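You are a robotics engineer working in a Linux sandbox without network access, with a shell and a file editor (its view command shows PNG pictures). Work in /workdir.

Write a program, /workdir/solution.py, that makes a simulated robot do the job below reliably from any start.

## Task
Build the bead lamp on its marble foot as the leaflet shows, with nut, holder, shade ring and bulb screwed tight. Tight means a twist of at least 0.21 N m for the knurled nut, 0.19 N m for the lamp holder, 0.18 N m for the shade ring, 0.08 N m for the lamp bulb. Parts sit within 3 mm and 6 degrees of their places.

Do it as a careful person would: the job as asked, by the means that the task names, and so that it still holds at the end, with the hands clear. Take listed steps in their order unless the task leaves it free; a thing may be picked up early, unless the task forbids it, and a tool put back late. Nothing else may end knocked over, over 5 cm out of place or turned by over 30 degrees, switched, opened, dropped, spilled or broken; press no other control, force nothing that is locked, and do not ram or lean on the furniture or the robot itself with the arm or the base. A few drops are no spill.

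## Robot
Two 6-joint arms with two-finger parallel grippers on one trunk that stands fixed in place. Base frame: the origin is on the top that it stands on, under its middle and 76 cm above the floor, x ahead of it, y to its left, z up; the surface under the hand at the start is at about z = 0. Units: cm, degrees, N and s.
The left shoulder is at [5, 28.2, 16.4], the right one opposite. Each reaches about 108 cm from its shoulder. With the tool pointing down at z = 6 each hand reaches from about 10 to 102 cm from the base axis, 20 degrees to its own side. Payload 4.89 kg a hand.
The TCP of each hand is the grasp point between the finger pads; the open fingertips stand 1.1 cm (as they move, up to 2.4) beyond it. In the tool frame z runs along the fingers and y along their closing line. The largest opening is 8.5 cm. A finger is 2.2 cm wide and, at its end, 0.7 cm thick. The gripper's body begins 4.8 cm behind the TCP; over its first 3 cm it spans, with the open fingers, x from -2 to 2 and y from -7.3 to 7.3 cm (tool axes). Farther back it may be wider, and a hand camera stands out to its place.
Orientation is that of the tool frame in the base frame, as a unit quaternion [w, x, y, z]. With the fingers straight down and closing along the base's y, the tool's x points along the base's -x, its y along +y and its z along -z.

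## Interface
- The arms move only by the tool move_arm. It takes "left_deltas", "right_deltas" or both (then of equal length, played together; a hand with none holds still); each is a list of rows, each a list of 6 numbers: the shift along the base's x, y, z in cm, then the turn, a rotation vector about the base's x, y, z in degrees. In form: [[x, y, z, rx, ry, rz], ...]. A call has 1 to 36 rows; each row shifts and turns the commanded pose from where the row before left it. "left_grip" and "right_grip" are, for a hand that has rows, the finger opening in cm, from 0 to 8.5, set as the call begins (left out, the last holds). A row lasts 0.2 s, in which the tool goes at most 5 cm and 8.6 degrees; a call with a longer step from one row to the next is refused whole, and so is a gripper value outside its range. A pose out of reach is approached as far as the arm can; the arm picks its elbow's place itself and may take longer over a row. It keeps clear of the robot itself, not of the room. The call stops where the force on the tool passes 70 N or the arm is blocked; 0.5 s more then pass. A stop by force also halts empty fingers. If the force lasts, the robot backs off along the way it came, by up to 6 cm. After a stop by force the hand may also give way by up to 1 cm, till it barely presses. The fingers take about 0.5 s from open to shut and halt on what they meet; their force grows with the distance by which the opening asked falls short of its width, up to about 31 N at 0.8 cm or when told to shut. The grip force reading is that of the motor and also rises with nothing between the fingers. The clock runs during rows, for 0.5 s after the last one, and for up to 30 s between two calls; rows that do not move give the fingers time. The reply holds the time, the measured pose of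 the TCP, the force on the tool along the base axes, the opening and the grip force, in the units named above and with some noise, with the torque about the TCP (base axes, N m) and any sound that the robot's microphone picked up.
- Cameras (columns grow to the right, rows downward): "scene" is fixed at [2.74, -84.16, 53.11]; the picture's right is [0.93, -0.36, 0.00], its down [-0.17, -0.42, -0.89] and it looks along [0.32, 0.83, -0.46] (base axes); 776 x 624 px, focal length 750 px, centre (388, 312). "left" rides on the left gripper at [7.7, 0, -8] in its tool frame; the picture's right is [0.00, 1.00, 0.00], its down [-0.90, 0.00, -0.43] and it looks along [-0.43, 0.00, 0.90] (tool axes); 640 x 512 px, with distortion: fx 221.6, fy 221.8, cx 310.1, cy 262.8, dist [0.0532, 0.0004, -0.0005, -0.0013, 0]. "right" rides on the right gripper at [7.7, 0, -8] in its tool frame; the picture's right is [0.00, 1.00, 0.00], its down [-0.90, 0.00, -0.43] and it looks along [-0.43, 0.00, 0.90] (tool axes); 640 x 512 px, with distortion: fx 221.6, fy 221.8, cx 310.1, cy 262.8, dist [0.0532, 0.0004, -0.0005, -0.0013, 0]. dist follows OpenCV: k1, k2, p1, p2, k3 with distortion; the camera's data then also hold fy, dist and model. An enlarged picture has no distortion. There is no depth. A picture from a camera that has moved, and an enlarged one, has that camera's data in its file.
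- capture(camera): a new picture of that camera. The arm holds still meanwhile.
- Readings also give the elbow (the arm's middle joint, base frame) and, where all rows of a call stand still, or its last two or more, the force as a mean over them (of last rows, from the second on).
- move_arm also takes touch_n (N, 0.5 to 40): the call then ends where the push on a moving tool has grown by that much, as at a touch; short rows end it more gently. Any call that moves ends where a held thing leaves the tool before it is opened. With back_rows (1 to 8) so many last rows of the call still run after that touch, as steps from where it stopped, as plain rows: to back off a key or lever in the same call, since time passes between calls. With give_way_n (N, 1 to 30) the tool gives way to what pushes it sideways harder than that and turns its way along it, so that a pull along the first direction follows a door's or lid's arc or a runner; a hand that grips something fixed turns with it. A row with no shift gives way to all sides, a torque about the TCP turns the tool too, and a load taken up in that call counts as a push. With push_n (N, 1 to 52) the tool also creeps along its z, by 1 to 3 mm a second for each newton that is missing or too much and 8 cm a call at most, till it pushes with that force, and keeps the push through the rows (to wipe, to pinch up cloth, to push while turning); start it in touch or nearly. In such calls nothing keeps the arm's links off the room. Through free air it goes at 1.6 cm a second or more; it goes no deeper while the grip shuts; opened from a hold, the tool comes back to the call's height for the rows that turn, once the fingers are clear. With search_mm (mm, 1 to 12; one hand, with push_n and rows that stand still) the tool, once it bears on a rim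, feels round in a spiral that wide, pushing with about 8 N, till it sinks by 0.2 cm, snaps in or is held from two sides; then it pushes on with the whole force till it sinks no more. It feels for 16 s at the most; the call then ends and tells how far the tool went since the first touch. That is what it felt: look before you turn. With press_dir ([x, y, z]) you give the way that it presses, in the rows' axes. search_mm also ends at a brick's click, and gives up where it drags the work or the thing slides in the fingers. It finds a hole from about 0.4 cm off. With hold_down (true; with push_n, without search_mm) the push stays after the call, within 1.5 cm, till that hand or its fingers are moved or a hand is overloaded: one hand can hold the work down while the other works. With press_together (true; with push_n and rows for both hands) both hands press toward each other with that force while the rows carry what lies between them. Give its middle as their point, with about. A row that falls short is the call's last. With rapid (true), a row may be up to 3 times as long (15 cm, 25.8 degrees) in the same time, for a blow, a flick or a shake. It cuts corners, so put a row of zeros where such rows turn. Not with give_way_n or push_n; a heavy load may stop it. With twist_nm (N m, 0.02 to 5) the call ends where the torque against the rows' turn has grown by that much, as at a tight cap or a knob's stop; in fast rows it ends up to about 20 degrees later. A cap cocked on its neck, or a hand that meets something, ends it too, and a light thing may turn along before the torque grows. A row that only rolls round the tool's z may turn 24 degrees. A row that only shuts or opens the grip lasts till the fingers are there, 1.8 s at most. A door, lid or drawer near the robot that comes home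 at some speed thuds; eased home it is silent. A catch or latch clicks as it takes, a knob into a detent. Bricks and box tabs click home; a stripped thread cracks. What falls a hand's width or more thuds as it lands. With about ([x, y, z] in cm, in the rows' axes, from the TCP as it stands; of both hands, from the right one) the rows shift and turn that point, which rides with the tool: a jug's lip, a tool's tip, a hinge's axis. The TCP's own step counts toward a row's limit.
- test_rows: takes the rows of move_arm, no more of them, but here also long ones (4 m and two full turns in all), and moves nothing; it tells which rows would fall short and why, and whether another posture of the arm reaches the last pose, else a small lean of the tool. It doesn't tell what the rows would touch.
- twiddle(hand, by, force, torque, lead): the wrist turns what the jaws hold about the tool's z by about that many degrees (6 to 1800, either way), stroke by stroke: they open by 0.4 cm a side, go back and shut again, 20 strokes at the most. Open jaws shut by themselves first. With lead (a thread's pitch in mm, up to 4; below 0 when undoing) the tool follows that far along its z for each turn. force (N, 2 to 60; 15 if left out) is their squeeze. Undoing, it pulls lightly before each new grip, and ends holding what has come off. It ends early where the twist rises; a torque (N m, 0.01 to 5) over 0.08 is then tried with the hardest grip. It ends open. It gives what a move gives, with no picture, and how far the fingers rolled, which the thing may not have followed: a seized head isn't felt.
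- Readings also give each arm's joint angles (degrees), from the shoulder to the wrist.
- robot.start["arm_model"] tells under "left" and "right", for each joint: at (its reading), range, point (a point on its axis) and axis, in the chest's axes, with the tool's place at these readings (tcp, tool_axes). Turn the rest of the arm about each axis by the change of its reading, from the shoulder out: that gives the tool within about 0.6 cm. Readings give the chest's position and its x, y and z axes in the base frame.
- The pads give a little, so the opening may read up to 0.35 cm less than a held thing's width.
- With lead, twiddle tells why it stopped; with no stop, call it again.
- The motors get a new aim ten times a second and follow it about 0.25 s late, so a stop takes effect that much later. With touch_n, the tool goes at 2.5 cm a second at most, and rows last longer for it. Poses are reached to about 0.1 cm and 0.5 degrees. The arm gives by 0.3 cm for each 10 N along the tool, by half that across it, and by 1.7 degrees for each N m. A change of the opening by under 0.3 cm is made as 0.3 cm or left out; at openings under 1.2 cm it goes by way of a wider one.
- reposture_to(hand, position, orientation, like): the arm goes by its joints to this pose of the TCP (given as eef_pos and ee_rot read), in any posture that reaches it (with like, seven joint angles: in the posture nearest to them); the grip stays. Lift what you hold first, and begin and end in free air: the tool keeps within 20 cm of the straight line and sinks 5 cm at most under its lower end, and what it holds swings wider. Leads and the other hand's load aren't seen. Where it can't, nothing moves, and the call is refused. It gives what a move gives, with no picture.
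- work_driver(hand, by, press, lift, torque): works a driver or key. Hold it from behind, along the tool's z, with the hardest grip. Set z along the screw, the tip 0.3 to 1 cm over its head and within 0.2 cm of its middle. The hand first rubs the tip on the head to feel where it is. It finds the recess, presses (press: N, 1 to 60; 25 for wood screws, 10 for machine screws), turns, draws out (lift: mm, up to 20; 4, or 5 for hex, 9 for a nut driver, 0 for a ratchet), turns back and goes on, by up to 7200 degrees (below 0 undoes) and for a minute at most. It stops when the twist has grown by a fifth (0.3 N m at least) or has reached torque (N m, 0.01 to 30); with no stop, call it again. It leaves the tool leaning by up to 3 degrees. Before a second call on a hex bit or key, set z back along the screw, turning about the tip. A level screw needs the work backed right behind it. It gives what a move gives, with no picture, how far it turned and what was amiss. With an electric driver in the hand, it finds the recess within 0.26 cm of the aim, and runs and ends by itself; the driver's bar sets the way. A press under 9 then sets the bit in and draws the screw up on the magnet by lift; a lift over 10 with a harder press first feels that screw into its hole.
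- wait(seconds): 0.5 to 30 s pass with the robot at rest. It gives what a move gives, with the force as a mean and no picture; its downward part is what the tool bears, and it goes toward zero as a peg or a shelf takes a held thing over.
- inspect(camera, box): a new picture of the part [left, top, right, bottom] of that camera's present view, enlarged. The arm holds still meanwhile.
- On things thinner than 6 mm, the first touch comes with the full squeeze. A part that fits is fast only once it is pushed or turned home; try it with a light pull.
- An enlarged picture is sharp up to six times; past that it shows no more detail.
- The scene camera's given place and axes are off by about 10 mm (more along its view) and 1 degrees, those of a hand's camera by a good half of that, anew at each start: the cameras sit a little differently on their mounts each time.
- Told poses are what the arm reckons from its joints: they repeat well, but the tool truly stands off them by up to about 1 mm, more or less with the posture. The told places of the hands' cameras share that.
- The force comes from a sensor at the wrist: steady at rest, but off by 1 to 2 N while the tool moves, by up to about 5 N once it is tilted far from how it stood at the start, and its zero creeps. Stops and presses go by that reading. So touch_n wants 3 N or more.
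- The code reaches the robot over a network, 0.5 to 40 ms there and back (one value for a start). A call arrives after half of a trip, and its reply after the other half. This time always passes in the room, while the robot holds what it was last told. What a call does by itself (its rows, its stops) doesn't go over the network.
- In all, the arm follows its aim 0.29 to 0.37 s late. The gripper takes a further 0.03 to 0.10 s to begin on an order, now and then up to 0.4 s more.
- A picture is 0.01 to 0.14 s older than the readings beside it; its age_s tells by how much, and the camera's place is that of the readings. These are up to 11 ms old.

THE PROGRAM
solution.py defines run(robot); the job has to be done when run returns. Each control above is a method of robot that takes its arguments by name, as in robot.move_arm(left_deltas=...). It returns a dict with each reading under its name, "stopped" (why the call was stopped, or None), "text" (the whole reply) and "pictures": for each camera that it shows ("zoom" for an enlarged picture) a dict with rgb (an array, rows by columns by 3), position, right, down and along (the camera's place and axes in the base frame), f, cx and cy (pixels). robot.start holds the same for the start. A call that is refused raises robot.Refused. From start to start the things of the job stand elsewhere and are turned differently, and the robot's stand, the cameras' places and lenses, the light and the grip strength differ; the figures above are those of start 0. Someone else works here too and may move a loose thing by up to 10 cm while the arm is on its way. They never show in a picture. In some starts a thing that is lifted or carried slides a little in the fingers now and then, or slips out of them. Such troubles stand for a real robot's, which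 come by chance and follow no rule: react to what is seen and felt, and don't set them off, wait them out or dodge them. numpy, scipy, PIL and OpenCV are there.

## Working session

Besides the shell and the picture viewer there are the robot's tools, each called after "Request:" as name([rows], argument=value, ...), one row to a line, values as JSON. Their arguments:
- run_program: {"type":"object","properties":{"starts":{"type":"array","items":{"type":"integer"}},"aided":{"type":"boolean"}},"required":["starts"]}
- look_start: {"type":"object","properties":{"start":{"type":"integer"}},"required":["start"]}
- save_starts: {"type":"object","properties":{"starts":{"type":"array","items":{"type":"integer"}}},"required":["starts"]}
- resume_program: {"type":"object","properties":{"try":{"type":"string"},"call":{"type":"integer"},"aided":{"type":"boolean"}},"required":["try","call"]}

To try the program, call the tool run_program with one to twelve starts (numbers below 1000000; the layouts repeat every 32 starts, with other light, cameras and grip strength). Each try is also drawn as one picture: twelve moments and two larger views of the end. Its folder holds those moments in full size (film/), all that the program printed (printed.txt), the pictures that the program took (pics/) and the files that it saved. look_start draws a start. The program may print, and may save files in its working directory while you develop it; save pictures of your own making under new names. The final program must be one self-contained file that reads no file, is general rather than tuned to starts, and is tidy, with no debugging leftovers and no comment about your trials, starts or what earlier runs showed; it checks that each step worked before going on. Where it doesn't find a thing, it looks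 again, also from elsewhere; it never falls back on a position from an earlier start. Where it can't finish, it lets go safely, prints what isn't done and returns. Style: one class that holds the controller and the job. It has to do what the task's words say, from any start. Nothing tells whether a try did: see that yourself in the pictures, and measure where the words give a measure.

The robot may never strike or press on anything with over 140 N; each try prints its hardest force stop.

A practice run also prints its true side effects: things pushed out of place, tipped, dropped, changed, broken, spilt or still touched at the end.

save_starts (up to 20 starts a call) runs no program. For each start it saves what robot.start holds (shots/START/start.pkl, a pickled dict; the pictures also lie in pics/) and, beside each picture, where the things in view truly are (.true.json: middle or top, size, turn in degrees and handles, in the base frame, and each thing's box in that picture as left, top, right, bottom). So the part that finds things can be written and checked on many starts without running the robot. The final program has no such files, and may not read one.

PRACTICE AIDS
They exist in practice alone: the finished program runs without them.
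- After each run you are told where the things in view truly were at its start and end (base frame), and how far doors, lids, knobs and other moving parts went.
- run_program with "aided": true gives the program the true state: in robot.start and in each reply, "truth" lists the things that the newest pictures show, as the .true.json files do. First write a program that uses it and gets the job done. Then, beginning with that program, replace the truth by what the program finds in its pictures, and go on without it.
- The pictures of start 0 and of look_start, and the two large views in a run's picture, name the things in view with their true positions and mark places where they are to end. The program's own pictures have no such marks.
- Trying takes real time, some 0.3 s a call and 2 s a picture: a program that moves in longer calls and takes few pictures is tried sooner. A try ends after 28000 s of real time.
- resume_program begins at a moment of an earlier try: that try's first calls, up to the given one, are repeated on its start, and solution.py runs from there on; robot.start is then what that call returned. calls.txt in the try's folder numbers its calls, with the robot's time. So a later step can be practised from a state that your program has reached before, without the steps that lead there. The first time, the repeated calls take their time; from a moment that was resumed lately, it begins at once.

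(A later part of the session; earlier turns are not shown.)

```bash
cd /workdir; cat dev/mk.sh; cat dev/p3_job.py
```

```text
cd /workdir/dev
if [ "$1" = final ]; then cat p1_geometry.py p2_vision.py p3_job.py > ../solution.py; else cat p1_geometry.py p2_vision.py p3_job.py hook.py $1 > ../solution.py; fi
python -m pyflakes ../solution.py 2>/dev/null; python -c "import ast;ast.parse(open('/workdir/solution.py').read())"

# ---------------------------------------------------------------- the hand

def pose(place, axes):
    return Record(place=np.array(place, float), axes=axes)


def shifted(start, offset):
    return pose(start.place + offset, start.axes)


def carried(hand, held):
    """A part that is given in the tool's frame, in the base frame."""
    return part(held.name, hand.place + hand.axes @ held.centre, hand.axes @ held.axis, held.score)


def in_tool(hand, thing):
    """A part that is given in the base frame, in the tool's frame."""
    return part(thing.name, (thing.centre - hand.place) @ hand.axes, thing.axis @ hand.axes, thing.score)


def spin_between(start, end):
    return np.degrees(Rotation.from_matrix(end.axes @ start.axes.T).as_rotvec())


def blend(start, end, share):
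    spin = Rotation.from_rotvec(np.radians(spin_between(start, end)) * share).as_matrix()
    return pose(start.place + share * (end.place - start.place), spin @ start.axes)


def rows_between(start, end, step, swivel=8.0):
    shift, spin = end.place - start.place, spin_between(start, end)
    count = int(max(np.linalg.norm(shift) / step, np.linalg.norm(spin) / swivel)) + 1
    return [(np.r_[shift, spin] / count).tolist()] * count


def hand_points(opening):
    """Points on the fingers, links, wrist and camera of a hand, in the tool's frame."""
    half, tip = opening / 2, fingertip(opening)
    points = [(x, side * (half + out), tip - back) for x in (-1.1, 0, 1.1) for side in (1, -1)
              for back in (0, 1, 2, 3.5) for out in (0, 0.75 + 0.35 * back)]
    knuckle = 5.2 + opening / 4
    points += [(x, y * span, z) for x in (-2, 2) for y in (-1, -0.6, 0.6, 1)
               for z, span in ((-3, half + 2.8), (-5, knuckle), (-8, knuckle))]
    points += [radius * level(azimuth) + z * UP for azimuth in range(0, 360, 24)
               for z, radius in ((-6, 3.9), (-8, 5.0), (-13, 5.0), (-19, 5.0), (-23, 6.5))]
    points += [(8.3, 0, -9.3) + 3.2 * unit((x, y, z)) for x in (-1, 0, 1) for y in (-1, 0, 1) for z in (-1, 0, 1)]
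    return np.array(points, float)


def lookout(place, aside=0):
    """From where over the table the hand's camera has a good view of a place."""
    return np.clip(place[:2] + (6, 0), (24, -28), (42, 28)) + (0, aside)


def righting_slant(axis):
    """For a part's axis in the tool's frame: the slant of the hand that sets it down upright, and the tilt left."""
    tilt = np.degrees(np.arctan2(axis[0], -axis[2]))
    slant = np.clip(tilt, -30, 50) if abs(tilt) > 35 else 0
    return slant, abs(tilt - slant)


def columns(thing):
    """Upright cylinders (x, y, radius, top) that together enclose the thing."""
    if thing.name == 'foot':
        return [(*thing.centre[:2], 5.5, MARBLE), (*thing.centre[:2], 1.2, thing.shape.height)]
    if thing.name == 'bulb':
        return [(*ball[:2], radius, ball[2] + radius) for along, radius in ((1.2, 1.6), (-0.5, 1.1), (-2, 0.9))
                for ball in [thing.centre + along * thing.axis]]
    radius = thing.shape.radius + 0.4 * thing.shape.height * np.hypot(*thing.axis[:2])
    return [(*thing.centre[:2], radius, thing.centre[2] + depth_below(thing.shape, -thing.axis))]


# ---------------------------------------------------------------- the job

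def step(name, guide, mouth, seat, thread=None, twist=0.0):
    """One step of the leaflet. The part goes onto the guide; the heights are those of the part's underside:
    where it meets the guide, where it ends and where its thread takes. twist is what counts as tight."""
    return Record(name=name, guide=guide, mouth=mouth, seat=seat, thread=thread, twist=twist)


LEAFLET = [
    step('collar', 'rod tip', 13.1, 1.8),
    step('oak bead', 'rod tip', 13.1, 2.9),
    step('spacer', 'rod tip', 13.1, 5.5),
    step('teal bead', 'rod tip', 13.1, 6.4),
    step('spacer', 'rod tip', 13.1, 8.6),
    step('red bead', 'rod tip', 13.1, 9.5),
    step('nut', 'rod tip', 13.1, 11.2, thread=12.1, twist=0.21),
    step('holder', 'rod tip', 13.1, 12.5, thread=12.9, twist=0.19),
    step('dish', 'holder', 15.7, 13.7),
    step('ring', 'holder', 15.7, 13.9, thread=14.45, twist=0.18),
    step('bulb', 'holder', 15.7, 13.8, thread=14.62, twist=0.08),
    step('shade', 'dish', 14.9, 13.9),
    step('lid', 'shade', 21.3, 20.55),
]
OTHER = {'right': 'left', 'left': 'right'}
SIDE = {'right': -1, 'left': 1}
READY_JOINTS = [0, 0, 0, 90, 90, 90, 0]
PARKED_JOINTS = [60, -27, 0, 62, 35, 90, 60]
SURVEYS = [[(37, -24), (37, 0), (37, 22)],
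           [(42, -32), (32, -14), (42, -2), (32, 12), (42, 26)],
           [(33, -30), (28, -16), (44, -16), (26, 0), (44, 12), (28, 18), (35, 30)]]
STILL = [[0.0] * 6]
SEEN = 0.4
HANDOVER = pose((38, -16, 29), downward(-50))


class LampBuilder:
    """Finds the parts with the hand cameras and puts them on the foot in the leaflet's order."""

    def __init__(self, robot):
        self.robot = robot
        self.reading = robot.start
        self.aim = {hand: self.measured(hand) for hand in SIDE}
        self.mount_error = {}
        self.hand = 'left'
        self.parked = set()
        self.table_tone = {}
        self.overheads = []
        self.loose = []
        self.unconfirmed = []
        self.failed_grasps = []
        self.lamp = []
        self.held = None
        self.held_width = 0.0
        self.offered = False
        self.steadying = None
        self.to_do = list(LEAFLET)

    # ------------------------------------------------------------ the whole job

    def run(self):
        try:
            self.persist(self.prepare)
            while self.to_do:
                task = self.to_do[0]
                self.persist(self.put_on, task)
                if task.twist:
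                    self.persist(self.screw_tight, task)
                self.to_do.pop(0)
                print(f'{task.name}: done')
        except (RuntimeError, self.robot.Refused) as trouble:
            print(f'Stopped: {trouble}. Not done: {", ".join(task.name for task in self.to_do)}.')
        self.withdraw()

    def persist(self, action, *arguments):
        """Does an action; after a setback it takes stock and tries again."""
        for remaining in range(6, -1, -1):
            try:
                return action(*arguments)
            except (RuntimeError, self.robot.Refused) as trouble:
                if not remaining:
                    raise
                print(f'Setback: {trouble}')
                self.take_stock()

    def take_stock(self):
        """Finds out what is still held, and lifts the hands out of harm's way."""
        self.act('wait', seconds=1.0)
        self.aim = {hand: self.measured(hand) for hand in SIDE}
        if not (self.held and self.gripping()):
            self.release()
        place = self.aim[self.hand].place
        if self.hand not in self.parked and place[2] < self.safe_height():
            at_lamp = self.lamp and apart(place, self.lamp[0].centre) < 6
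            above = pose(at_height(place, self.safe_height() if at_lamp else place[2] + 6), self.aim[self.hand].axes)
            if self.move(above, step=0.3, touch_n=6) and at_lamp and self.measured().place[2] < place[2] + 1:
                self.release()
                self.move(above, step=1.0, touch_n=12)
        self.free_foot()

    def withdraw(self):
        """Puts down what is still held, and takes both hands clear."""
        for action in (self.take_stock, lambda: self.held and self.set_down(), lambda: self.park(self.hand)):
            try:
                action()
            except (RuntimeError, self.robot.Refused) as trouble:
                print(f'While withdrawing: {trouble}')

    def prepare(self):
        """Calibrates both hand cameras, and finds the foot and the parts."""
        if not self.parked:
            for hand in SIDE:
                self.go(pose(at_height(self.aim[hand].place, 36), downward(0)), self.ready(hand), hand=hand)
            self.park(OTHER[self.hand])
        if not self.lamp:
            self.find_lamp()
        self.work_with('left')
        self.work_with('right')
        self.find_lamp()
        self.survey()

    # ------------------------------------------------------------ moving

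    def act(self, control, **arguments):
        self.reading = getattr(self.robot, control)(**arguments)
        return self.reading['stopped']

    def measured(self, hand=None):
        hand = hand or self.hand
        w, x, y, z = self.reading[f'{hand}_ee_rot']
        return Record(place=np.array(self.reading[f'{hand}_eef_pos'], float),
                      axes=Rotation.from_quat([x, y, z, w]).as_matrix(), opening=self.reading[f'{hand}_opening'])

    def move(self, *poses, hand=None, step=4.0, grip=None, rest=1, **options):
        """Takes a hand through the poses; gives the reason if it doesn't arrive."""
        hand = hand or self.hand
        rows, goal = [], self.aim[hand]
        for following in poses:
            rows += rows_between(goal, following, step) + STILL * rest
            goal = following
        if grip is not None:
            options[f'{hand}_grip'] = float(np.clip(grip, 0, 8.5))
        stopped = None
        while rows and not stopped:
            stopped = self.act('move_arm', **{f'{hand}_deltas': rows[:36]}, **options)
            rows = rows[36:]
        now = self.measured(hand)
        if not stopped and (np.linalg.norm(now.place - goal.place) > 0.7
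                            or np.linalg.norm(spin_between(now, goal)) > 3):
            stopped = 'the hand fell short'
        self.aim[hand] = now if stopped else blend(goal, now, 0.4)
        return stopped

    def go(self, *poses, **options):
        stopped = self.move(*poses, **options)
        if stopped:
            raise RuntimeError(stopped)

    def settle(self, goal):
        """Goes to a nearby pose and takes out what error is left."""
        for _ in range(3):
            self.go(goal, step=2.0)
            if apart(self.measured().place, goal.place) < 0.06:
                break

    def set_fingers(self, opening, hand=None):
        hand = hand or self.hand
        self.move(self.aim[hand], hand=hand, grip=opening, rest=4)

    def gripping(self):
        return (self.reading[f'{self.hand}_finger_force'] > 8
                and -0.45 < self.measured().opening - self.held_width < 0.3 and self.measured().opening > 0.15)

    def reposture(self, hand, goal, joints):
        x, y, z, w = Rotation.from_matrix(goal.axes).as_quat().tolist()
        stopped = self.act('reposture_to', hand=hand, position=goal.place.tolist(), orientation=[w, x, y, z],
                           like=joints)
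        self.aim[hand] = self.measured(hand)
        if stopped:
            raise RuntimeError(stopped)

    def ready(self, hand):
        return pose((38, 28 * SIDE[hand], 34), downward(0))

    def park(self, hand):
        """Folds an arm up and back, which leaves the whole table to the other one."""
        if hand in self.parked:
            return
        if hand == self.hand:
            self.travel(self.ready(hand))
        model = self.robot.start['arm_model'][hand]
        goal = pose(model['tcp'], np.array(model['tool_axes']).T)
        for now, point, axis, wanted in list(zip(model['at'], model['point'], model['axis'], PARKED_JOINTS))[::-1]:
            joint = turn(axis, wanted - now)
            goal = pose(point + joint @ (goal.place - point), joint @ goal.axes)
        self.reposture(hand, shifted(goal, self.reading['chest position']), PARKED_JOINTS)
        self.parked.add(hand)

    def unpark(self, hand):
        if hand in self.parked:
            self.parked.remove(hand)
            self.reposture(hand, self.ready(hand), READY_JOINTS)

    def work_with(self, hand):
        if hand != self.hand:
            self.park(self.hand)
            self.hand = hand
        self.unpark(hand)
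        if hand not in self.mount_error:
            self.calibrate()

    def clearance(self, poses, opening, ignore=None):
        """For each pose, the room between the hand with its load and the things known to stand about."""
        points = hand_points(opening)
        if self.held:
            points = np.r_[points, surface(self.held, self.held.shape.radius / 2.5)]
        solids = [column for thing in self.loose + self.lamp if thing is not ignore for column in columns(thing)]
        x, y, radius, top = np.array(solids + [(0, 0, 1e3, -1)]).T[:, :, None]
        placed = [(at.place + points @ at.axes.T).T for at in poses]
        return np.array([np.maximum(np.hypot(px - x, py - y) - radius, pz - top).min() for px, py, pz in placed])

    def safe_height(self):
        """The height of the TCP at which the hand and its load pass over everything."""
        hanging = self.held.centre[2] + self.held.shape.height / 2 if self.held else 0
        tops = [top for thing in self.lamp for *_, top in columns(thing)]
        return max(tops, default=SHAPES['foot'].height) + max(hanging, 2.4) + 2.5

    def reachable(self, poses):
        start, rows = self.aim[self.hand], []
        for following in poses:
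            rows += rows_between(start, following, 30, 60)
            start = following
        return 'every row is in reach' in self.robot.test_rows(**{f'{self.hand}_deltas': rows})['text']

    def halfway(self, start, end):
        """The pose halfway, turned the way round that keeps the wrist off its stop."""
        middle = 30 * -SIDE[self.hand]
        yaws = [(np.degrees(np.arctan2(-at.axes[0, 1], at.axes[1, 1])) - middle + 180) % 360 for at in (start, end)]
        turned_half = turn(UP, (yaws[1] - yaws[0]) / 2)
        return blend(pose(start.place, turned_half @ start.axes), pose(end.place, turned_half.T @ end.axes), 0.5)

    def route(self, goal, *beyond, ignore=None):
        """Poses that lead to the goal clear of everything, and from which those beyond are in reach; or None."""
        start, opening = self.aim[self.hand], self.measured().opening
        ends = self.clearance([start, goal], opening, ignore)
        lowest = max(start.place[2], goal.place[2])
        heights = [0] + [z for z in (lowest, lowest + 3, self.safe_height(), self.safe_height() + 4) if z >= lowest]
        inward = goal.place + 9 * unit(at_height((33, 0) - goal.place[:2], 0))
        outward = start.place + 9 * unit(at_height((33, 0) - start.place[:2], 0))
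        for leave, arrive in product((start.place, outward), (goal.place, inward)):
            for z in heights:
                first = pose(at_height(leave, max(z, start.place[2])), start.axes)
                last = pose(at_height(arrive, max(z, goal.place[2])), goal.axes)
                way = [start, first, self.halfway(first, last), last, goal]
                legs = [(a, b, len(rows_between(a, b, 1.5, 10))) for a, b in zip(way, way[1:])]
< truncated lines 331-720 >
...goal.cost = self.awkwardness(goal, room) + abs(yaw) / 100 - 10 * share
            goals.append(goal)
        goal = next((goal for goal in sorted(goals, key=lambda goal: goal.cost)
                     if self.route(shifted(goal, 4 * UP), goal, shifted(goal, 8 * UP))), None)
        if not goal:
            raise RuntimeError(f'there is no way to put the {name} down')
        self.travel(shifted(goal, 4 * UP))
        self.move(shifted(goal, -0.1 * UP), step=0.4, touch_n=4)
        load = carried(self.measured(), self.held)
        self.release()
        self.act('wait', seconds=2.0)
        self.go(shifted(self.aim[self.hand], 8 * UP), step=2.0)
        resting = load if lies(load) else part(name, at_height(load.centre, load.shape.height / 2))
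        self.loose.append(part(name, resting.centre, resting.axis, 1.0))

    def release(self):
        self.set_fingers(self.measured().opening + 1.55)
        self.held = None

    # ------------------------------------------------------------ assembling

    def guide_of(self, task):
        if task.guide == 'rod tip':
            return part('rod tip', at_height(self.lamp[0].centre, 12.0))
        return next(thing for thing in self.lamp if thing.name == task.guide)

    def sighting_pose(self, task, axes):
        """A pose over the lamp from which the camera sees the guide past the held part."""
        guide, shape = self.guide_of(task), self.held.shape
        hanging = self.held.centre[2] + shape.height / 2
        z = self.safe_height() + 1
        reach = (7.7 - max(shape.radius, 1.3)) * (8 + z - task.mouth) / (8 + hanging)
        aside = max(8.3 + max(guide.shape.radius, 1.8) - reach, 0)
        return pose(at_height(guide.centre, z) - axes @ (aside, self.held.centre[1], 0), axes)

    def sight_guide(self, task):
        """Measures where the guide stands; tells whether it was seen."""
        guide = self.guide_of(task)
        marker = self.lamp[-1] if task.guide == 'rod tip' else guide
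        view = self.look((guide.centre + marker.centre) / 2,
                         marker.shape.radius + 1.5 + 0.25 * (guide.centre[2] - marker.centre[2]))
        others = [thing for thing in self.lamp if thing is not marker] + [carried(view.hand, self.held)]
        found = self.spot(marker, view, others)
        if found.score < 0.75 * SEEN:
            return False
        self.centre_lamp(found.centre)
        if marker is not guide:
            others = self.lamp[1:] + others[-1:]
            tip = refine(self.guide_of(task), [view], (0.2, 0.15, 0.1, 0.06, 0.06), others, (1, 1, 0, 0))
            if tip.score > 0.5 * SEEN and apart(tip.centre, found.centre) < 0.3:
                self.centre_lamp(tip.centre)
        return True

    def sight_load(self, suspect=False):
        """How the held part sits in the fingers now, in the tool's frame."""
        expected = carried(self.measured(), self.held)
        view = self.look(expected.centre, expected.shape.extent + 1)
        if not self.gripping():
            raise RuntimeError(f'the {expected.name} has slipped out')
        return in_tool(view.hand, held_fit(expected, view, self.lamp, suspect))

    def check_hold(self, suspect=False):
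        """Measures how the part sits in the fingers; tells whether it sits square enough to be fitted."""
        before, seen = self.held, self.sight_load(suspect)
        if seen.score < 0.75 * SEEN:
            return False
        self.held = seen
        leeway = 4 if seen.name == 'bulb' else 2 if seen.shape.radius > 3 else 1
        return (angle(seen.axis, -UP) < 4 * leeway and abs(seen.centre[0]) < 0.35 * leeway
                and abs(seen.centre[2] - before.centre[2]) < 0.4 * leeway)

    def over_guide(self, axes, underside, nudge=(0, 0)):
        """The pose that holds the part upright on the lamp's axis, with its underside at this height."""
        axes = swing(axes @ self.held.axis, UP) @ axes
        bottom = axes @ (self.held.centre - self.held.axis * self.held.shape.height / 2)
        return pose(at_height(self.lamp[0].centre[:2] + nudge, underside) - bottom, axes)

    def underside(self):
        return carried(self.measured(), self.held).centre[2] - self.held.shape.height / 2

    def put_on(self, task):
        """Leaves a part in its place on the lamp, or started on its thread."""
        axes = downward(90 if task.twist else 0)
        if not (self.offered and not self.held and self.in_place(task, task.thread or task.seat, self.lamp)):
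            self.offered = False
            self.fetch(task, axes)
            if task.twist:
                self.steady_foot()
            self.offered = True
            self.enter(task, axes)
            self.release()
            if not task.twist and not self.in_place(task, task.seat, self.lamp):
                raise RuntimeError(f'the {task.name} is not in its place')
        self.offered = False
        self.lamp.append(part(task.name, at_height(self.lamp[0].centre, task.seat + SHAPES[task.name].height / 2)))

    def fetch(self, task, axes):
        """Brings a part over the lamp, square in the fingers; what has to be screwed, in the right hand."""
        for _ in range(6):
            if not self.held:
                self.pick_up(task)
            if task.name == 'bulb' and self.hand == 'left' and self.held.axis[0] < -0.9 and self.held_width < 2:
                self.hand_over()
            if (angle(self.held.axis, -UP) < (16 if task.name == 'bulb' else 4)
                    and not (task.twist and self.hand == 'left')):
                self.travel(self.sighting_pose(task, axes))
                if self.check_hold():
                    if self.sight_guide(task):
                        return
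                    self.set_down()
                    self.find_lamp()
                    continue
            self.set_down()
        raise RuntimeError(f'the {task.name} could not be lined up with the lamp')

    def enter(self, task, axes):
        """Lowers the held part onto its guide, feeling round for the way in if it lands on the rim."""
        nudges = [np.zeros(2)] * 2 + [0.16 * level(azimuth)[:2] for azimuth in (0, 180, 90, 270)]
        for attempt, nudge in enumerate(nudges):
            if attempt or task.twist:
                self.go(pose(at_height(self.aim[self.hand].place, self.safe_height() + 1), axes), step=2.0)
                self.go(self.sighting_pose(task, axes))
                if not (self.check_hold(suspect=attempt > 0) and self.sight_guide(task)):
                    raise RuntimeError(f'the {task.name} and the lamp could not be lined up')
            self.go(pose(at_height(self.over_guide(axes, 0).place, self.aim[self.hand].place[2]), axes), step=2.0)
            self.settle(self.over_guide(axes, task.mouth + 0.6, nudge))
            if self.start_thread(task, axes, nudge) if task.twist else self.slip_on(task, axes, nudge):
                return
            lifted = shifted(self.aim[self.hand], (task.mouth + 0.6 - self.underside()) * UP)
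            self.go(lifted, step=0.3, touch_n=8)
            self.go(self.halfway(lifted, pose(lifted.place, axes)), pose(lifted.place, axes))
        self.take_stock()
        self.set_down()
        raise RuntimeError(f'the {task.name} would not go on')

    def feel_down(self, axes, underside, nudge, step, force):
        """Lowers the held part until it meets something or is down at this height; gives where it is then."""
        self.move(self.over_guide(axes, underside, nudge), step=step, touch_n=force)
        if not self.gripping():
            raise RuntimeError(f'the {self.held.name} has slipped out')
        return self.underside()

    def slip_on(self, task, axes, nudge):
        """Takes a part without a thread as far down its guide as the hand can go; tells whether it went on."""
        if task.guide == 'rod tip':
            if self.feel_down(axes, task.mouth - 0.9, nudge, 0.12, 5) > task.mouth - 0.35:
                return False
            lowest = max(task.seat + 0.05, task.mouth - 4.4 - self.measured().place[2] + self.underside())
            return self.feel_down(axes, lowest, nudge, 0.35, 8) < task.mouth - 0.8
        reached = self.feel_down(axes, task.seat - 0.1, nudge, 0.1, 4)
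        if task.seat + 0.3 < reached < task.mouth - 0.35:
            reached = self.feel_down(axes, task.seat, nudge, 0.1, 7)
        seen = self.sight_load()
        if seen.score > SEEN and angle(seen.axis, self.held.axis) > 6:
            self.held = seen
            raise RuntimeError(f'the {task.name} has caught on the rim')
        return reached < task.seat + 0.3

    def in_place(self, task, underside, beneath):
        """Backs off and checks by eye that a part sits upright at this height on the lamp's axis."""
        thing = part(task.name, at_height(self.lamp[0].centre, underside + SHAPES[task.name].height / 2))
        z = max(self.safe_height(), underside + thing.shape.height + 5) + 2
        self.go(pose(at_height(self.aim[self.hand].place, z), self.aim[self.hand].axes), step=2.5)
        views = []
        for offset in ((-2, 0, 0), (2, 8 * SIDE[self.hand], 0), (-6, 4 * SIDE[self.hand], 0)):
            self.travel(pose(at_height(thing.centre, z) + offset, downward(0)))
            views.append(self.look(thing.centre, thing.shape.extent + 1.5))
            found = self.spot(thing, views[-1], beneath, 1.0)
            free = refine(found, views, (0.2, 0.1, 0.1, 0.06), beneath)
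            if (len(views) > 1 and found.score > 0.75 * SEEN and apart(found.centre, thing.centre) < 0.8
                    and angle(free.axis, UP) < (12 if task.name == 'bulb' else 5)
                    and abs(free.centre[2] - thing.centre[2]) < 0.3):
                self.centre_lamp(found.centre)
                return True
        return False

    # ------------------------------------------------------------ screwing

    def steady_foot(self):
        """Presses the marble down with the shut left hand, so that the foot neither tips nor turns along."""
        if self.steadying:
            return
        out = level(75)
        along, beneath = unit(-out - UP), unit(out - UP)
        axes = np.c_[np.cross(beneath, along), beneath, along]
        touch = pose(at_height(self.lamp[0].centre, MARBLE) + 4.4 * out - 2.38 * along - 0.7 * beneath, axes)
        self.unpark('left')
        self.steadying = [shifted(touch, 2.5 * UP + out), shifted(touch, 13 * out + 18 * UP), self.ready('left')]
        self.go(*self.steadying[1::-1], shifted(touch, 0.5 * UP), hand='left', grip=0)
        stopped = self.act('move_arm', left_deltas=STILL * 8, push_n=30, press_dir=[0, 0, -1], hold_down=True)
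        self.aim['left'] = self.measured('left')
        if stopped or abs(self.aim['left'].place[2] - touch.place[2]) > 0.9:
            raise RuntimeError('the left hand did not land on the marble')

    def free_foot(self):
        if self.steadying:
            way, self.steadying = self.steadying, None
            self.aim['left'] = self.measured('left')
            self.move(*[at for at in way if at.place[2] > self.aim['left'].place[2]], hand='left', step=3.0)
            self.park('left')

    def lifting_force(self):
        self.act('wait', seconds=0.5)
        return self.reading[f'{self.hand}_ft_force'][2]

    def twist(self):
        """The twist against tightening, as the mean of a few readings."""
        readings = []
        for _ in range(3):
            self.act('wait', seconds=0.5)
            readings.append(self.reading[f'{self.hand}_moment'][2])
        return float(np.mean(readings))

    def start_thread(self, task, axes, nudge):
        """Sets the part on its thread and turns it in by half a turn; tells whether it then resists a light pull."""
        weightless = self.lifting_force()
        reached = self.feel_down(axes, task.thread - 0.4, nudge, 0.12, 5)
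        if task.thread + 0.3 < reached < task.mouth:
            reached = self.feel_down(axes, task.thread - 0.4, nudge, 0.1, 8)
        if reached > task.thread + 0.3:
            return False
        offset = carried(self.measured(), self.held).centre - self.measured().place
        self.act('move_arm', right_deltas=[[0, 0, 0, 0, 0, -8.0]] * 25, push_n=4, press_dir=[0, 0, -1],
                 about=offset.tolist())
        self.aim['right'] = pushing = self.measured()
        for pull in (0.25, 0.4, 0.55):
            self.move(shifted(pushing, pull * UP), step=0.1)
            if self.lifting_force() < weightless - 2.5:
                self.move(shifted(pushing, 0.05 * UP), step=0.2)
                return True
        return False

    def screw_tight(self, task):
        """Runs the part down its thread, proves the twist at the wrist and checks the result by eye."""
        shape = SHAPES[task.name]
        height = task.seat + shape.tips + fingertip(shape.grip)
        if apart(self.aim['right'].place, self.lamp[0].centre) > 1:
            self.travel(pose(at_height(self.lamp[0].centre, self.safe_height()), downward(0)), grip=shape.grip + 1.5)
        self.steady_foot()
        margin = 0.3 * task.twist
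        for attempt in range(9):
            yaw = np.degrees(np.arctan2(-self.aim['right'].axes[0, 1], self.aim['right'].axes[1, 1]))
            self.move(pose(at_height(self.lamp[0].centre, height + 0.1), downward(yaw)), step=0.4, touch_n=6)
            stopped = self.act('twiddle', hand='right', by=900, force=15, lead=0.5, torque=1.3 * task.twist)
            self.aim['right'] = self.measured()
            if stopped or attempt > 2:
                if self.proves_tight(task, task.twist + margin):
                    break
                margin *= 0.6
        else:
            raise RuntimeError(f'the {task.name} does not come tight')
        seated = self.in_place(task, task.seat, self.lamp[:-1])
        self.free_foot()
        if not seated:
            raise RuntimeError(f'the {task.name} is not seated')

    def proves_tight(self, task, wanted):
        """Grips the part hard and turns on in small steps; tells whether it comes to bear the wanted twist at rest."""
        roll = self.reading['right_joint angles'][-1]
        if roll > 60:
            self.go(pose(self.aim['right'].place, turn(UP, roll - 30) @ self.aim['right'].axes))
        slack = self.twist()
        self.set_fingers(0)
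        borne, rows = [0.0], 1
        while borne[-1] < wanted and len(borne) < (32 if max(borne) > task.twist / 2 else 12):
            yielding = len(borne) > 3 and borne[-1] < borne[-2] + 0.06
            rows = min(3 * rows, round(40 * task.twist)) if yielding else 1
            self.act('move_arm', right_deltas=[[0, 0, 0, 0, 0, -0.4]] * rows)
            borne.append(self.twist() - slack)
        self.aim['right'] = self.measured()
        self.set_fingers(SHAPES[task.name].grip + 1.2)
        print(f'{task.name}: bears a twist of {max(borne):.2f} N m')
        return borne[-1] >= wanted


def run(robot):
    LampBuilder(robot).run()
```

```bash
cd /workdir; sed -n 328,560p dev/p3_job.py
```

```text
                passed = [blend(a, b, (k + 1) / n) for a, b, n in legs for k in range(n)]
                strayed = np.array([[apart(at.place, end.place) + np.linalg.norm(spin_between(at, end)) / 10
                                     for end in (start, goal)] for at in passed])
                room = np.minimum((ends - 0.1 + 0.15 * strayed).min(axis=1), 1.8)
                if (self.clearance(passed, opening, ignore) >= room).all() and self.reachable(way[1:] + list(beyond)):
                    return [b for a, b in zip(way, way[1:]) if b is goal or len(rows_between(a, b, 0.05, 0.5)) > 1]
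        return None

    def travel(self, goal, **options):
        way = self.route(goal)
        if not way:
            raise RuntimeError('there is no clear way for the hand')
        self.go(*way, step=3.0 if self.held else 4.5, **options)

    # ------------------------------------------------------------ looking

    def view_of(self, picture):
        view = Record(tone=tones(picture['rgb']), blurred={}, eye=np.array(picture['position'], float),
                      axes=np.array([picture['right'], picture['down'], picture['along']], float), f=picture['f'],
                      middle=np.array([picture['cx'], picture['cy']]) - 0.5, hand=self.measured(),
                      table=self.table_tone.get(self.hand))
        return remounted(view, self.mount_error.get(self.hand, np.zeros(6)))

    def zoom(self, box):
        return self.view_of(self.robot.inspect(camera=self.hand, box=[float(v) for v in box])['pictures']['zoom'])

    def look(self, centre, size):
        """An enlarged picture of what lies within size of a point."""
        wide, now = self.view_of(self.robot.start['pictures'][self.hand]), self.measured()
        w, x, y, z = self.robot.start[f'{self.hand}_ee_rot']
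        as_at_start = (self.robot.start[f'{self.hand}_eef_pos']
                       + Rotation.from_quat([x, y, z, w]).apply((centre - now.place) @ now.axes))
        distance = max((as_at_start - wide.eye) @ wide.axes[2], 1)
        half = min(size / distance * wide.f, 190) * np.array([1.25, 1])
        middle = np.clip(project(wide, as_at_start), half, wide.tone.shape[1::-1] - half)
        return self.zoom([*(middle - half), *(middle + half)])

    def calibrate(self):
        """Finds how the working hand's camera sits on its mount, from six views of the marble."""
        foot = at_height(self.lamp[0].centre, self.safe_height() + 2)
        side = SIDE[self.hand]
        for lift in (0, 2):
            views = []
            for offset, axes in (((0, 0, 0), downward(90 * side)), ((0, 0, 0), downward(0)),
                                 ((0, 0, 0), downward(-120 * side)), ((6, 8 * side, 0), downward(0)),
                                 ((-3, 0, 0), turn(Y, -20) @ downward(0)),
                                 ((0, -8 * side, 2), turn(X, 20 * side) @ downward(0))):
                way = self.route(pose(foot + offset + lift * UP, axes))
                if way:
                    self.go(*way, grip=8.5)
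                    views.append(self.look(at_height(foot, 3), 8))
            error, misfit = mounting_error(views, foot)
            if misfit < 0.04:
                self.mount_error[self.hand] = self.mount_error.get(self.hand, 0) + error
                return
        raise RuntimeError('the camera could not be calibrated on the marble')

    def views_from(self, places, take):
        """Takes a picture from high over each of these places that the hand can get to."""
        views = []
        for x, y in sorted(places, key=lambda place: place[1], reverse=self.aim[self.hand].place[1] > 0):
            way = self.route(pose((x, y, 34), downward(0)))
            if way:
                self.go(*way, step=4.5)
                views.append(take())
        if not views:
            raise RuntimeError('the hand cannot get over the table')
        return views

    def overview(self, places):
        """Looks down on the table from these places."""
        views = self.views_from(places, lambda: self.zoom([150, 30, 470, 286]))
        tone = np.median(np.concatenate([view.tone[::8, ::8].reshape(-1, 3) for view in views]), axis=0)
        for view in views:
            view.table = self.table_tone.setdefault(self.hand, tone)
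        self.overheads = [overhead(view, (4, view.eye[1] - 30), (56, view.eye[1] + 30), 1.5) for view in views]
        return views

    def find_lamp(self):
        """Finds the bare foot or, later on, the topmost part on it."""
        for places in SURVEYS:
            views = self.overview(places)
            if len(self.lamp) > 1:
                found = [self.spot(self.lamp[-1], view, (), 11) for view in views]
            else:
                found = candidates('foot', self.overheads)
            best = max(found, key=lambda t: t.score, default=None)
            if best and best.score > (0.6 if best.name == 'foot' else 1) * SEEN:
                self.lamp = self.lamp or [part('foot', at_height(best.centre, best.shape.height / 2))]
                self.centre_lamp(best.centre)
                return
        raise RuntimeError('the lamp is not to be seen')

    def centre_lamp(self, place):
        for thing in self.lamp:
            thing.centre[:2] = place[:2]

    def survey(self, wanted=None):
        """Brings the list of loose parts up to date; looks from more places while a needed one is in doubt."""
        names = [task.name for task in LEAFLET[len(self.lamp) - 1:]]
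        pool = [part(thing.name, thing.centre, thing.axis, min(thing.score, SEEN)) for thing in self.loose]
        nearby, checked = [lookout(self.aim[self.hand].place)] if wanted else [], set()
        for places in [SURVEYS[0] + nearby, *SURVEYS[1:]]:
            views = self.overview(places)
            for thing in self.loose:
                again = refine(thing, views, (0.3, 0.2, 0.15), self.lamp, (1, 1, 0.3, 0.5))
                pool.append(part(thing.name, thing.centre, thing.axis, again.score))
            missing = self.assign(pool, names)
            pool += [thing for name in missing for thing in candidates(name, self.overheads, self.lamp, name == wanted)]
            missing = self.assign(pool, names)
            while finds := [thing for thing in self.loose if thing.name == wanted and id(thing) not in checked]:
                self.look_again(finds[0])
                checked.add(id(finds[0]))
                missing = self.assign(pool, names)
            if not missing or wanted and wanted not in missing:
                break
        if any(thing.name == 'bulb' and lies(thing) for thing in self.loose):
            self.assign(pool + candidates('bulb stand', self.overheads, self.lamp), names + ['bulb stand'])
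        if wanted and not any(thing.name == wanted for thing in self.loose):
            raise RuntimeError(f'the {wanted} is not to be seen')

    def look_again(self, thing):
        """Corrects the pose and the score of a find by enlarged pictures from a safe height."""
        places = [lookout(thing.centre, aside) for aside in (-7, 7)]
        views = self.views_from(places, lambda: self.look(thing.centre, thing.shape.extent + 3.5))
        found = closest_fit(thing, views, self.lamp)
        thing.centre, thing.axis, thing.score = found.centre, found.axis, found.score * plausible(found)

    def assign(self, pool, names):
        """Takes the likeliest finds for the loose parts, one to a place; gives the names that stay in doubt."""
        def merit(thing):
            far_out = np.clip([apart(thing.centre, self.lamp[0].centre) - 36, 2 * (thing.centre[0] - 48)], 0, 7).sum()
            refuted = sum(apart(thing.centre, other.centre) < 1.5 for other in self.unconfirmed
                          if other.name == thing.name)
            return thing.score - 0.02 * far_out - 0.08 * refuted - 0.1 * (lies(thing) and thing.name != 'bulb')

        self.loose, open_names = [], list(names)
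        for thing in sorted(pool, key=merit, reverse=True):
            taken = any(apart(thing.centre, other.centre) < max(thing.shape.radius, other.shape.radius)
                        for other in self.loose + self.lamp[:1])
            if thing.name in open_names and merit(thing) > 0.7 * SEEN and not taken:
                open_names.remove(thing.name)
                self.loose.append(thing)
        return {*open_names, *(thing.name for thing in self.loose if merit(thing) <= SEEN)}

    def spot(self, guess, view, others, reach=2.0):
        """Where a part that is upright and at a known height stands in a view."""
        def best_of(starts):
            return max((refine(start, [view], (0.25, 0.15, 0.1, 0.06, 0.06), others, (1, 1, 0, 0)) for start in starts),
                       key=lambda t: t.score)

        size = guess.shape.radius + guess.shape.height / 2 + reach + 2
        top = overhead(view, guess.centre - size, guess.centre + size, guess.centre[2])
        near = best_of([guess, slide(top, guess, reach, others)])
        return best_of([near] + [part(near.name, near.centre + 0.25 * level(90 * k)) for k in range(4)])

    # ------------------------------------------------------------ picking up and putting down

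    def holds(self, thing):
        """Where the fingertips may go on a part. The dish is taken by its rim, a lying bulb by its base."""
        def hold(tips, width, yaw, slant, drawback):
            return Record(tips=tips, width=width, axes=downward(yaw) @ turn(Y, slant), drawback=drawback)

        shape, lean = thing.shape, np.hypot(*thing.axis[:2])
        underside = thing.centre - thing.axis * shape.height / 2
        floor = thing.centre[2] - depth_below(shape, thing.axis)
        yaws = np.arange(-120, 181, 15) * -SIDE[self.hand]
        slants, per_degree = (0, 22, -22), 0.1 if apart(thing.centre, self.lamp[0].centre) < 12 else 0.4
        if not lies(thing):
            z = underside[2] + thing.axis[2] * shape.tips + 0.5 * lean
            tips = at_height(underside + thing.axis * (shape.tips + shape.height) / 2,
                             max(z, BOARD + 0.12) if lean else z)
            return [hold(tips + rim * level(yaw + 90), shape.grip, yaw, slant, abs(yaw) / 300 + per_degree * abs(slant))
                    for yaw, slant, rim in product(yaws, slants, (4.0, -4.0) if thing.name == 'dish' else (0.0,))]
        heading = np.degrees(np.arctan2(thing.axis[1], thing.axis[0]))
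        if thing.name == 'bulb':
            return [hold(at_height(underside + along * thing.axis, floor + 0.25), width, heading + about, slant,
                         drawback + per_degree * abs(slant)) for slant in slants
                    for along, width, about, drawback in ((0.5, 1.35, 0, 0), (0.5, 1.35, 180, 9),
                                                          (4.0, shape.grip, 0, 14), (4.0, shape.grip, 180, 14))]
        waist = thing.centre + {'holder': -0.9, 'shade': 1.5}.get(thing.name, 0) * thing.axis
        holds = [hold(waist, 2 * shape.radius, yaw, slant, abs(slant) / 30) for slant in (50, 35, 0, -15, -30)
                 for yaw in ((heading, heading + 180) if lean > 0.5 else yaws)]
        for each in holds:
            tips = waist + 0.5 * each.axes[:, 2] - 1.1 * abs(each.axes[2, 0]) * UP
            each.tips = at_height(tips, max(tips[2], floor + 0.25))
            each.drawback += righting_slant(thing.axis @ each.axes)[1] / 10
        return holds

    def awkwardness(self, at, room):
        """A cost for a pose that leaves the hand little room, or takes it out among the things behind the work."""
        outermost = max(at.place[0] + at.axes[0] @ point for point in ((9, 0, -9), (0, 0, -20)))
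        return 3 * max(1.2 - room, 0) + 0.3 * max(outermost - 42, 0)

    def grasps(self, thing, view=None):
        """Ways to take a part from above, the best first. A close view shows where a board is in the fingers' way."""
        options = []
        failures = [failed for failed in self.failed_grasps if apart(failed.place, thing.centre) < 5]
        for hold, spare in product(self.holds(thing), (1.6, 0.9)):
            axes, opening = hold.axes, min(hold.width + spare, 8.5)
            tips = hold.tips + 1.1 * abs(axes[2, 0]) * UP
            below_board = view and hold.tips[2] < BOARD + 0.1
            for sidestep in (0, 0.6, -0.6) if below_board and failures and not lies(thing) else (0,):
                grasp = pose(tips + axes @ (sidestep, 0, -fingertip(hold.width)), axes)
                room = self.clearance([grasp], opening, thing)[0]
                cost = (hold.drawback + self.awkwardness(grasp, room) + (1.6 - spare) + abs(sidestep)
                        + 12 * abs(axes[:, 1] @ thing.axis) + 0.02 * apart(grasp.place, (33, 0)))
                for failed in failures:
                    askew = np.linalg.norm(np.cross(axes[:, 1], failed.axes[:, 1]))
                    cost += max(1.5 - apart(grasp.place, failed.place) - 2 * askew, 0)
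                if below_board:
                    fingers = hand_points(opening + 0.6)[:48] * [1.3, 1, 0] @ axes.T * [1, 1, 0]
                    brightness = (sample(view, at_height(grasp.place, BOARD) + fingers[None], 3)[0] - view.table)[:, 1]
                    cost -= 5 * float(np.sort(brightness)[:8].mean())
                if room > -0.2:
                    options.append(Record(**vars(grasp), width=hold.width, opening=opening, cost=cost))
        return sorted(options, key=lambda option: option.cost)

    def first_in_reach(self, grasps, tolerance=2.5):
        """The best of these grasps that the working hand can get to, or None."""
        grasps = [grasp for grasp in grasps if grasp.cost < grasps[0].cost + tolerance]
        while grasps:
            best = grasps[0]
            if self.route(shifted(best, -8 * best.axes[:, 2]), best, shifted(best, 8 * UP)):
                return best
            grasps = [grasp for grasp in grasps if len(rows_between(grasp, best, 1.3, 5)) > 1]
        return None

    def examine(self, thing, grasp):
        """Looks at a part from beside and from over its grasp; gives its true pose, or None if it isn't there."""
        over, views = shifted(grasp, -8 * grasp.axes[:, 2]), []
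        size = thing.shape.extent + 1.5
        asides = [shifted(over, over.axes @ offset) for offset in ((0, 9, -2), (0, -9, -2), (-9, 0, -2), (-9, 0, -8))]
```

```bash
cd /workdir; sed -n 560,725p dev/p3_job.py
```

```text
        asides = [shifted(over, over.axes @ offset) for offset in ((0, 9, -2), (0, -9, -2), (-9, 0, -2), (-9, 0, -8))]
        for aside in sorted(asides[:3], key=lambda at: apart(at.place, self.aim[self.hand].place)) + asides[3:]:
            way = self.clearance([aside], 8.5)[0] > 1.5 and self.route(aside, over)
            if way:
                self.go(*way, step=4.5, grip=grasp.opening)
                views.append(self.look(thing.centre, size))
                break
        self.travel(over, grip=grasp.opening)
        views.append(self.look(thing.centre, size))
        found = closest_fit(thing, views, self.lamp)
        self.loose = [other for other in self.loose if other is not thing]
        if found.score < 0.75 * SEEN or not plausible(found):
            return None, views[-1]
        self.loose.append(found)
        return found, views[-1]

    def plan_grasp(self, thing, task):
        """Chooses a grasp and the hand for it, if possible the one that has to go on with the part."""
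        first = 'left' if thing.name == 'bulb' and lies(thing) else 'right' if task.twist else self.hand
        for hand, tolerance in ((first, 2.5), (OTHER[first], 2.5), (OTHER[first], 20), (first, 20)):
            self.work_with(hand)
            grasp = self.first_in_reach(self.grasps(thing), tolerance)
            if grasp:
                return grasp
        return None

    def pick_up(self, task):
        """Finds a part and takes it. A find that a close look doesn't bear out counts for less from then on."""
        name = task.name
        for _ in range(4):
            if not any(thing.name == name and thing.score > SEEN for thing in self.loose):
                self.survey(name)
            guess = max((thing for thing in self.loose if thing.name == name), key=lambda t: t.score)
            score, guess.score = guess.score, min(guess.score, SEEN)
            planned = self.plan_grasp(guess, task)
            if not planned and score > SEEN and any(self.shove(guess, hand) for hand in (self.hand, OTHER[self.hand])):
                continue
            self.unconfirmed.append(guess)
            if not planned:
                raise RuntimeError(f'neither hand can get to the {name}')
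            thing, view = self.examine(guess, planned)
            if not thing or thing.score <= SEEN < score:
                print(f'The {name} is not where it was.')
                continue
            if thing.score > SEEN:
                self.unconfirmed.pop()
            options = self.grasps(thing, view)
            for option in options:
                option.cost += np.linalg.norm(spin_between(option, planned)) / 200
            grasp = self.first_in_reach(sorted(options, key=lambda option: option.cost), 20)
            if grasp and self.lift(thing, grasp):
                return
        raise RuntimeError(f'the {name} could not be picked up')

    def shove(self, thing, hand):
        """Pushes a part that the fingers cannot get round out into the open; tells whether there was a way to."""
        self.work_with(hand)
        others, options = [other for other in self.loose + self.lamp[:1] if other is not thing], []
        for azimuth, yaw, slant in product(range(0, 360, 20), range(-180, 180, 30), (0, 35)):
            axes, along, size = downward(yaw) @ turn(Y, slant), level(azimuth), thing.shape.extent
            middle = pose(thing.centre + 0.3 * UP - fingertip(0) * axes[:, 2], axes)
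            start, end = shifted(middle, -(size + 1.5) * along), shifted(middle, (7 - size) * along)
            stroke = [shifted(start, -8 * axes[:, 2]), start, end, shifted(end, -8 * axes[:, 2])]
            room = self.clearance([middle, *stroke], 0, thing).min()
            crowding = sum(max(6 + other.shape.radius - apart(thing.centre + way * along, other.centre), 0)
                           for other in others for way in (3, 7))
            if room > 0:
                options.append((self.awkwardness(end, room) + crowding + 0.1 * apart(end.place, (33, 0)), stroke))
        for _, (over, start, end, away) in sorted(options, key=lambda option: option[0])[:60]:
            if self.route(over, start, end, away):
                self.travel(over, grip=0)
                if not self.move(start, step=0.5, touch_n=6):
                    self.move(end, step=0.4, touch_n=6)
                self.go(shifted(self.aim[hand], -8 * end.axes[:, 2]), step=2.0)
                return True
        return False

    def lift(self, thing, grasp):
        """Takes hold of a part and lifts it; tells whether it came along."""
        self.travel(shifted(grasp, 8 * UP), grip=grasp.opening)
        if self.close_on(thing, grasp):
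            self.move(shifted(self.aim[self.hand], 3 * UP), step=1.0)
        if self.held and self.gripping():
            self.loose = [other for other in self.loose if other is not thing]
            self.failed_grasps = []
            return True
        self.held = None
        self.failed_grasps.append(grasp)
        self.set_fingers(grasp.opening)
        self.go(shifted(grasp, 8 * UP))
        return False

    def close_on(self, thing, grasp):
        """Lowers the open fingers round a part and shuts them; tells whether they have it."""
        over_it = thing.centre[2] + depth_below(thing.shape, -thing.axis) + 3.2
        self.settle(pose(at_height(grasp.place, over_it), grasp.axes))
        if self.move(grasp, step=0.45, touch_n=6) and self.measured().place[2] > grasp.place[2] + 0.2:
            return False
        self.set_fingers(grasp.width - 0.6 if thing.name == 'shade' else 0)
        self.held, self.held_width = in_tool(self.measured(), thing), grasp.width
        if thing.name != 'dish':
            self.held.centre[1] = 0
        if not self.gripping():
            self.held = None
        return bool(self.held)

    def hand_over(self):
        """The left hand, which has the bulb by its base, turns it upright for the right hand to take by the globe."""
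        in_left, base_width, shape = self.held, self.held_width, self.held.shape
        tilted = swing(HANDOVER.axes @ (in_left.axis * [1, 0, 1]), UP) @ HANDOVER.axes
        offer = pose(HANDOVER.place - tilted @ in_left.centre, tilted)
        approach = [self.ready('left'), shifted(offer, -8 * tilted[:, 2])]
        grasp = shifted(HANDOVER, (shape.tips - shape.height / 2 + fingertip(shape.grip)) * UP)
        self.travel(approach[0])
        self.unpark('right')
        self.go(shifted(grasp, 10 * UP), hand='right', grip=shape.grip + 2.4)
        try:
            self.go(approach[1], offer, step=3.0)
            self.hand, self.held = 'right', None
            bulb = self.spot(part('bulb', HANDOVER.place), self.look(HANDOVER.place, 4.5), (), 1.0)
            bulb = bulb if bulb.score > 0.5 * SEEN else part('bulb', HANDOVER.place)
            if not self.close_on(bulb, Record(**vars(shifted(grasp, bulb.centre - HANDOVER.place)), width=shape.grip)):
                raise RuntimeError('the right hand did not get the bulb')
            self.set_fingers(base_width + 1.2, 'left')
        finally:
            if self.hand == 'right' and not self.held:
                self.set_fingers(shape.grip + 2.4)
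                self.move(shifted(grasp, 10 * UP))
                self.hand, self.held, self.held_width = 'left', in_left, base_width
            self.move(*approach[::-1], hand='left', step=3.0)
            self.park(OTHER[self.hand])

    def free_spot(self):
        """A bare place on the table beside the foot, in reach of both hands."""
        def cost(place):
            busy = 0.0
            for top in self.overheads:
                column, row = np.round(project(top, at_height(place, top.z))).astype(int)
                window = np.s_[max(row - 40, 0):max(row + 40, 0), max(column - 40, 0):max(column + 40, 0)]
                if top.valid[window].sum() > 3000:
                    busy = max(busy, float((top.maps.max(axis=0)[window] > 110).mean()))
            room = min([apart(place, thing.centre) - thing.shape.radius for thing in self.loose + self.lamp])
            return 60 * busy + max(9 - room, 0) + 0.1 * apart(place, self.lamp[0].centre + (3, 14, 0))

        return min((at_height(self.lamp[0].centre + (dx, dy, 0), 0) for dx in range(-3, 10, 3)
                    for dy in range(11, 24, 3)), key=cost)

    def set_down(self):
        """Puts the held part on a bare place, where it comes to lie flat and can be taken anew."""
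        name, place, goals = self.held.name, self.free_spot(), []
        slant = 0 if name == 'bulb' else righting_slant(self.held.axis)[0]
        usual = -160 if name == 'bulb' and self.held.axis[0] > 0.7 else 0
        for yaw, share in product(range(-180, 180, 20), (1, 0.7) if slant else (1,)):
            axes = downward(usual + yaw) @ turn(Y, share * slant)
            load = carried(pose((0, 0, 0), axes), self.held)
            goal = pose(place + depth_below(load.shape, load.axis) * UP - load.centre, axes)
            room = self.clearance([goal], self.held_width + 1.6)[0]
            goal.cost = self.awkwardness(goal, room) + abs(yaw) / 100 - 10 * share
            goals.append(goal)
        goal = next((goal for goal in sorted(goals, key=lambda goal: goal.cost)
                     if self.route(shifted(goal, 4 * UP), goal, shifted(goal, 8 * UP))), None)
        if not goal:
            raise RuntimeError(f'there is no way to put the {name} down')
        self.travel(shifted(goal, 4 * UP))
        self.move(shifted(goal, -0.1 * UP), step=0.4, touch_n=4)
        load = carried(self.measured(), self.held)
```

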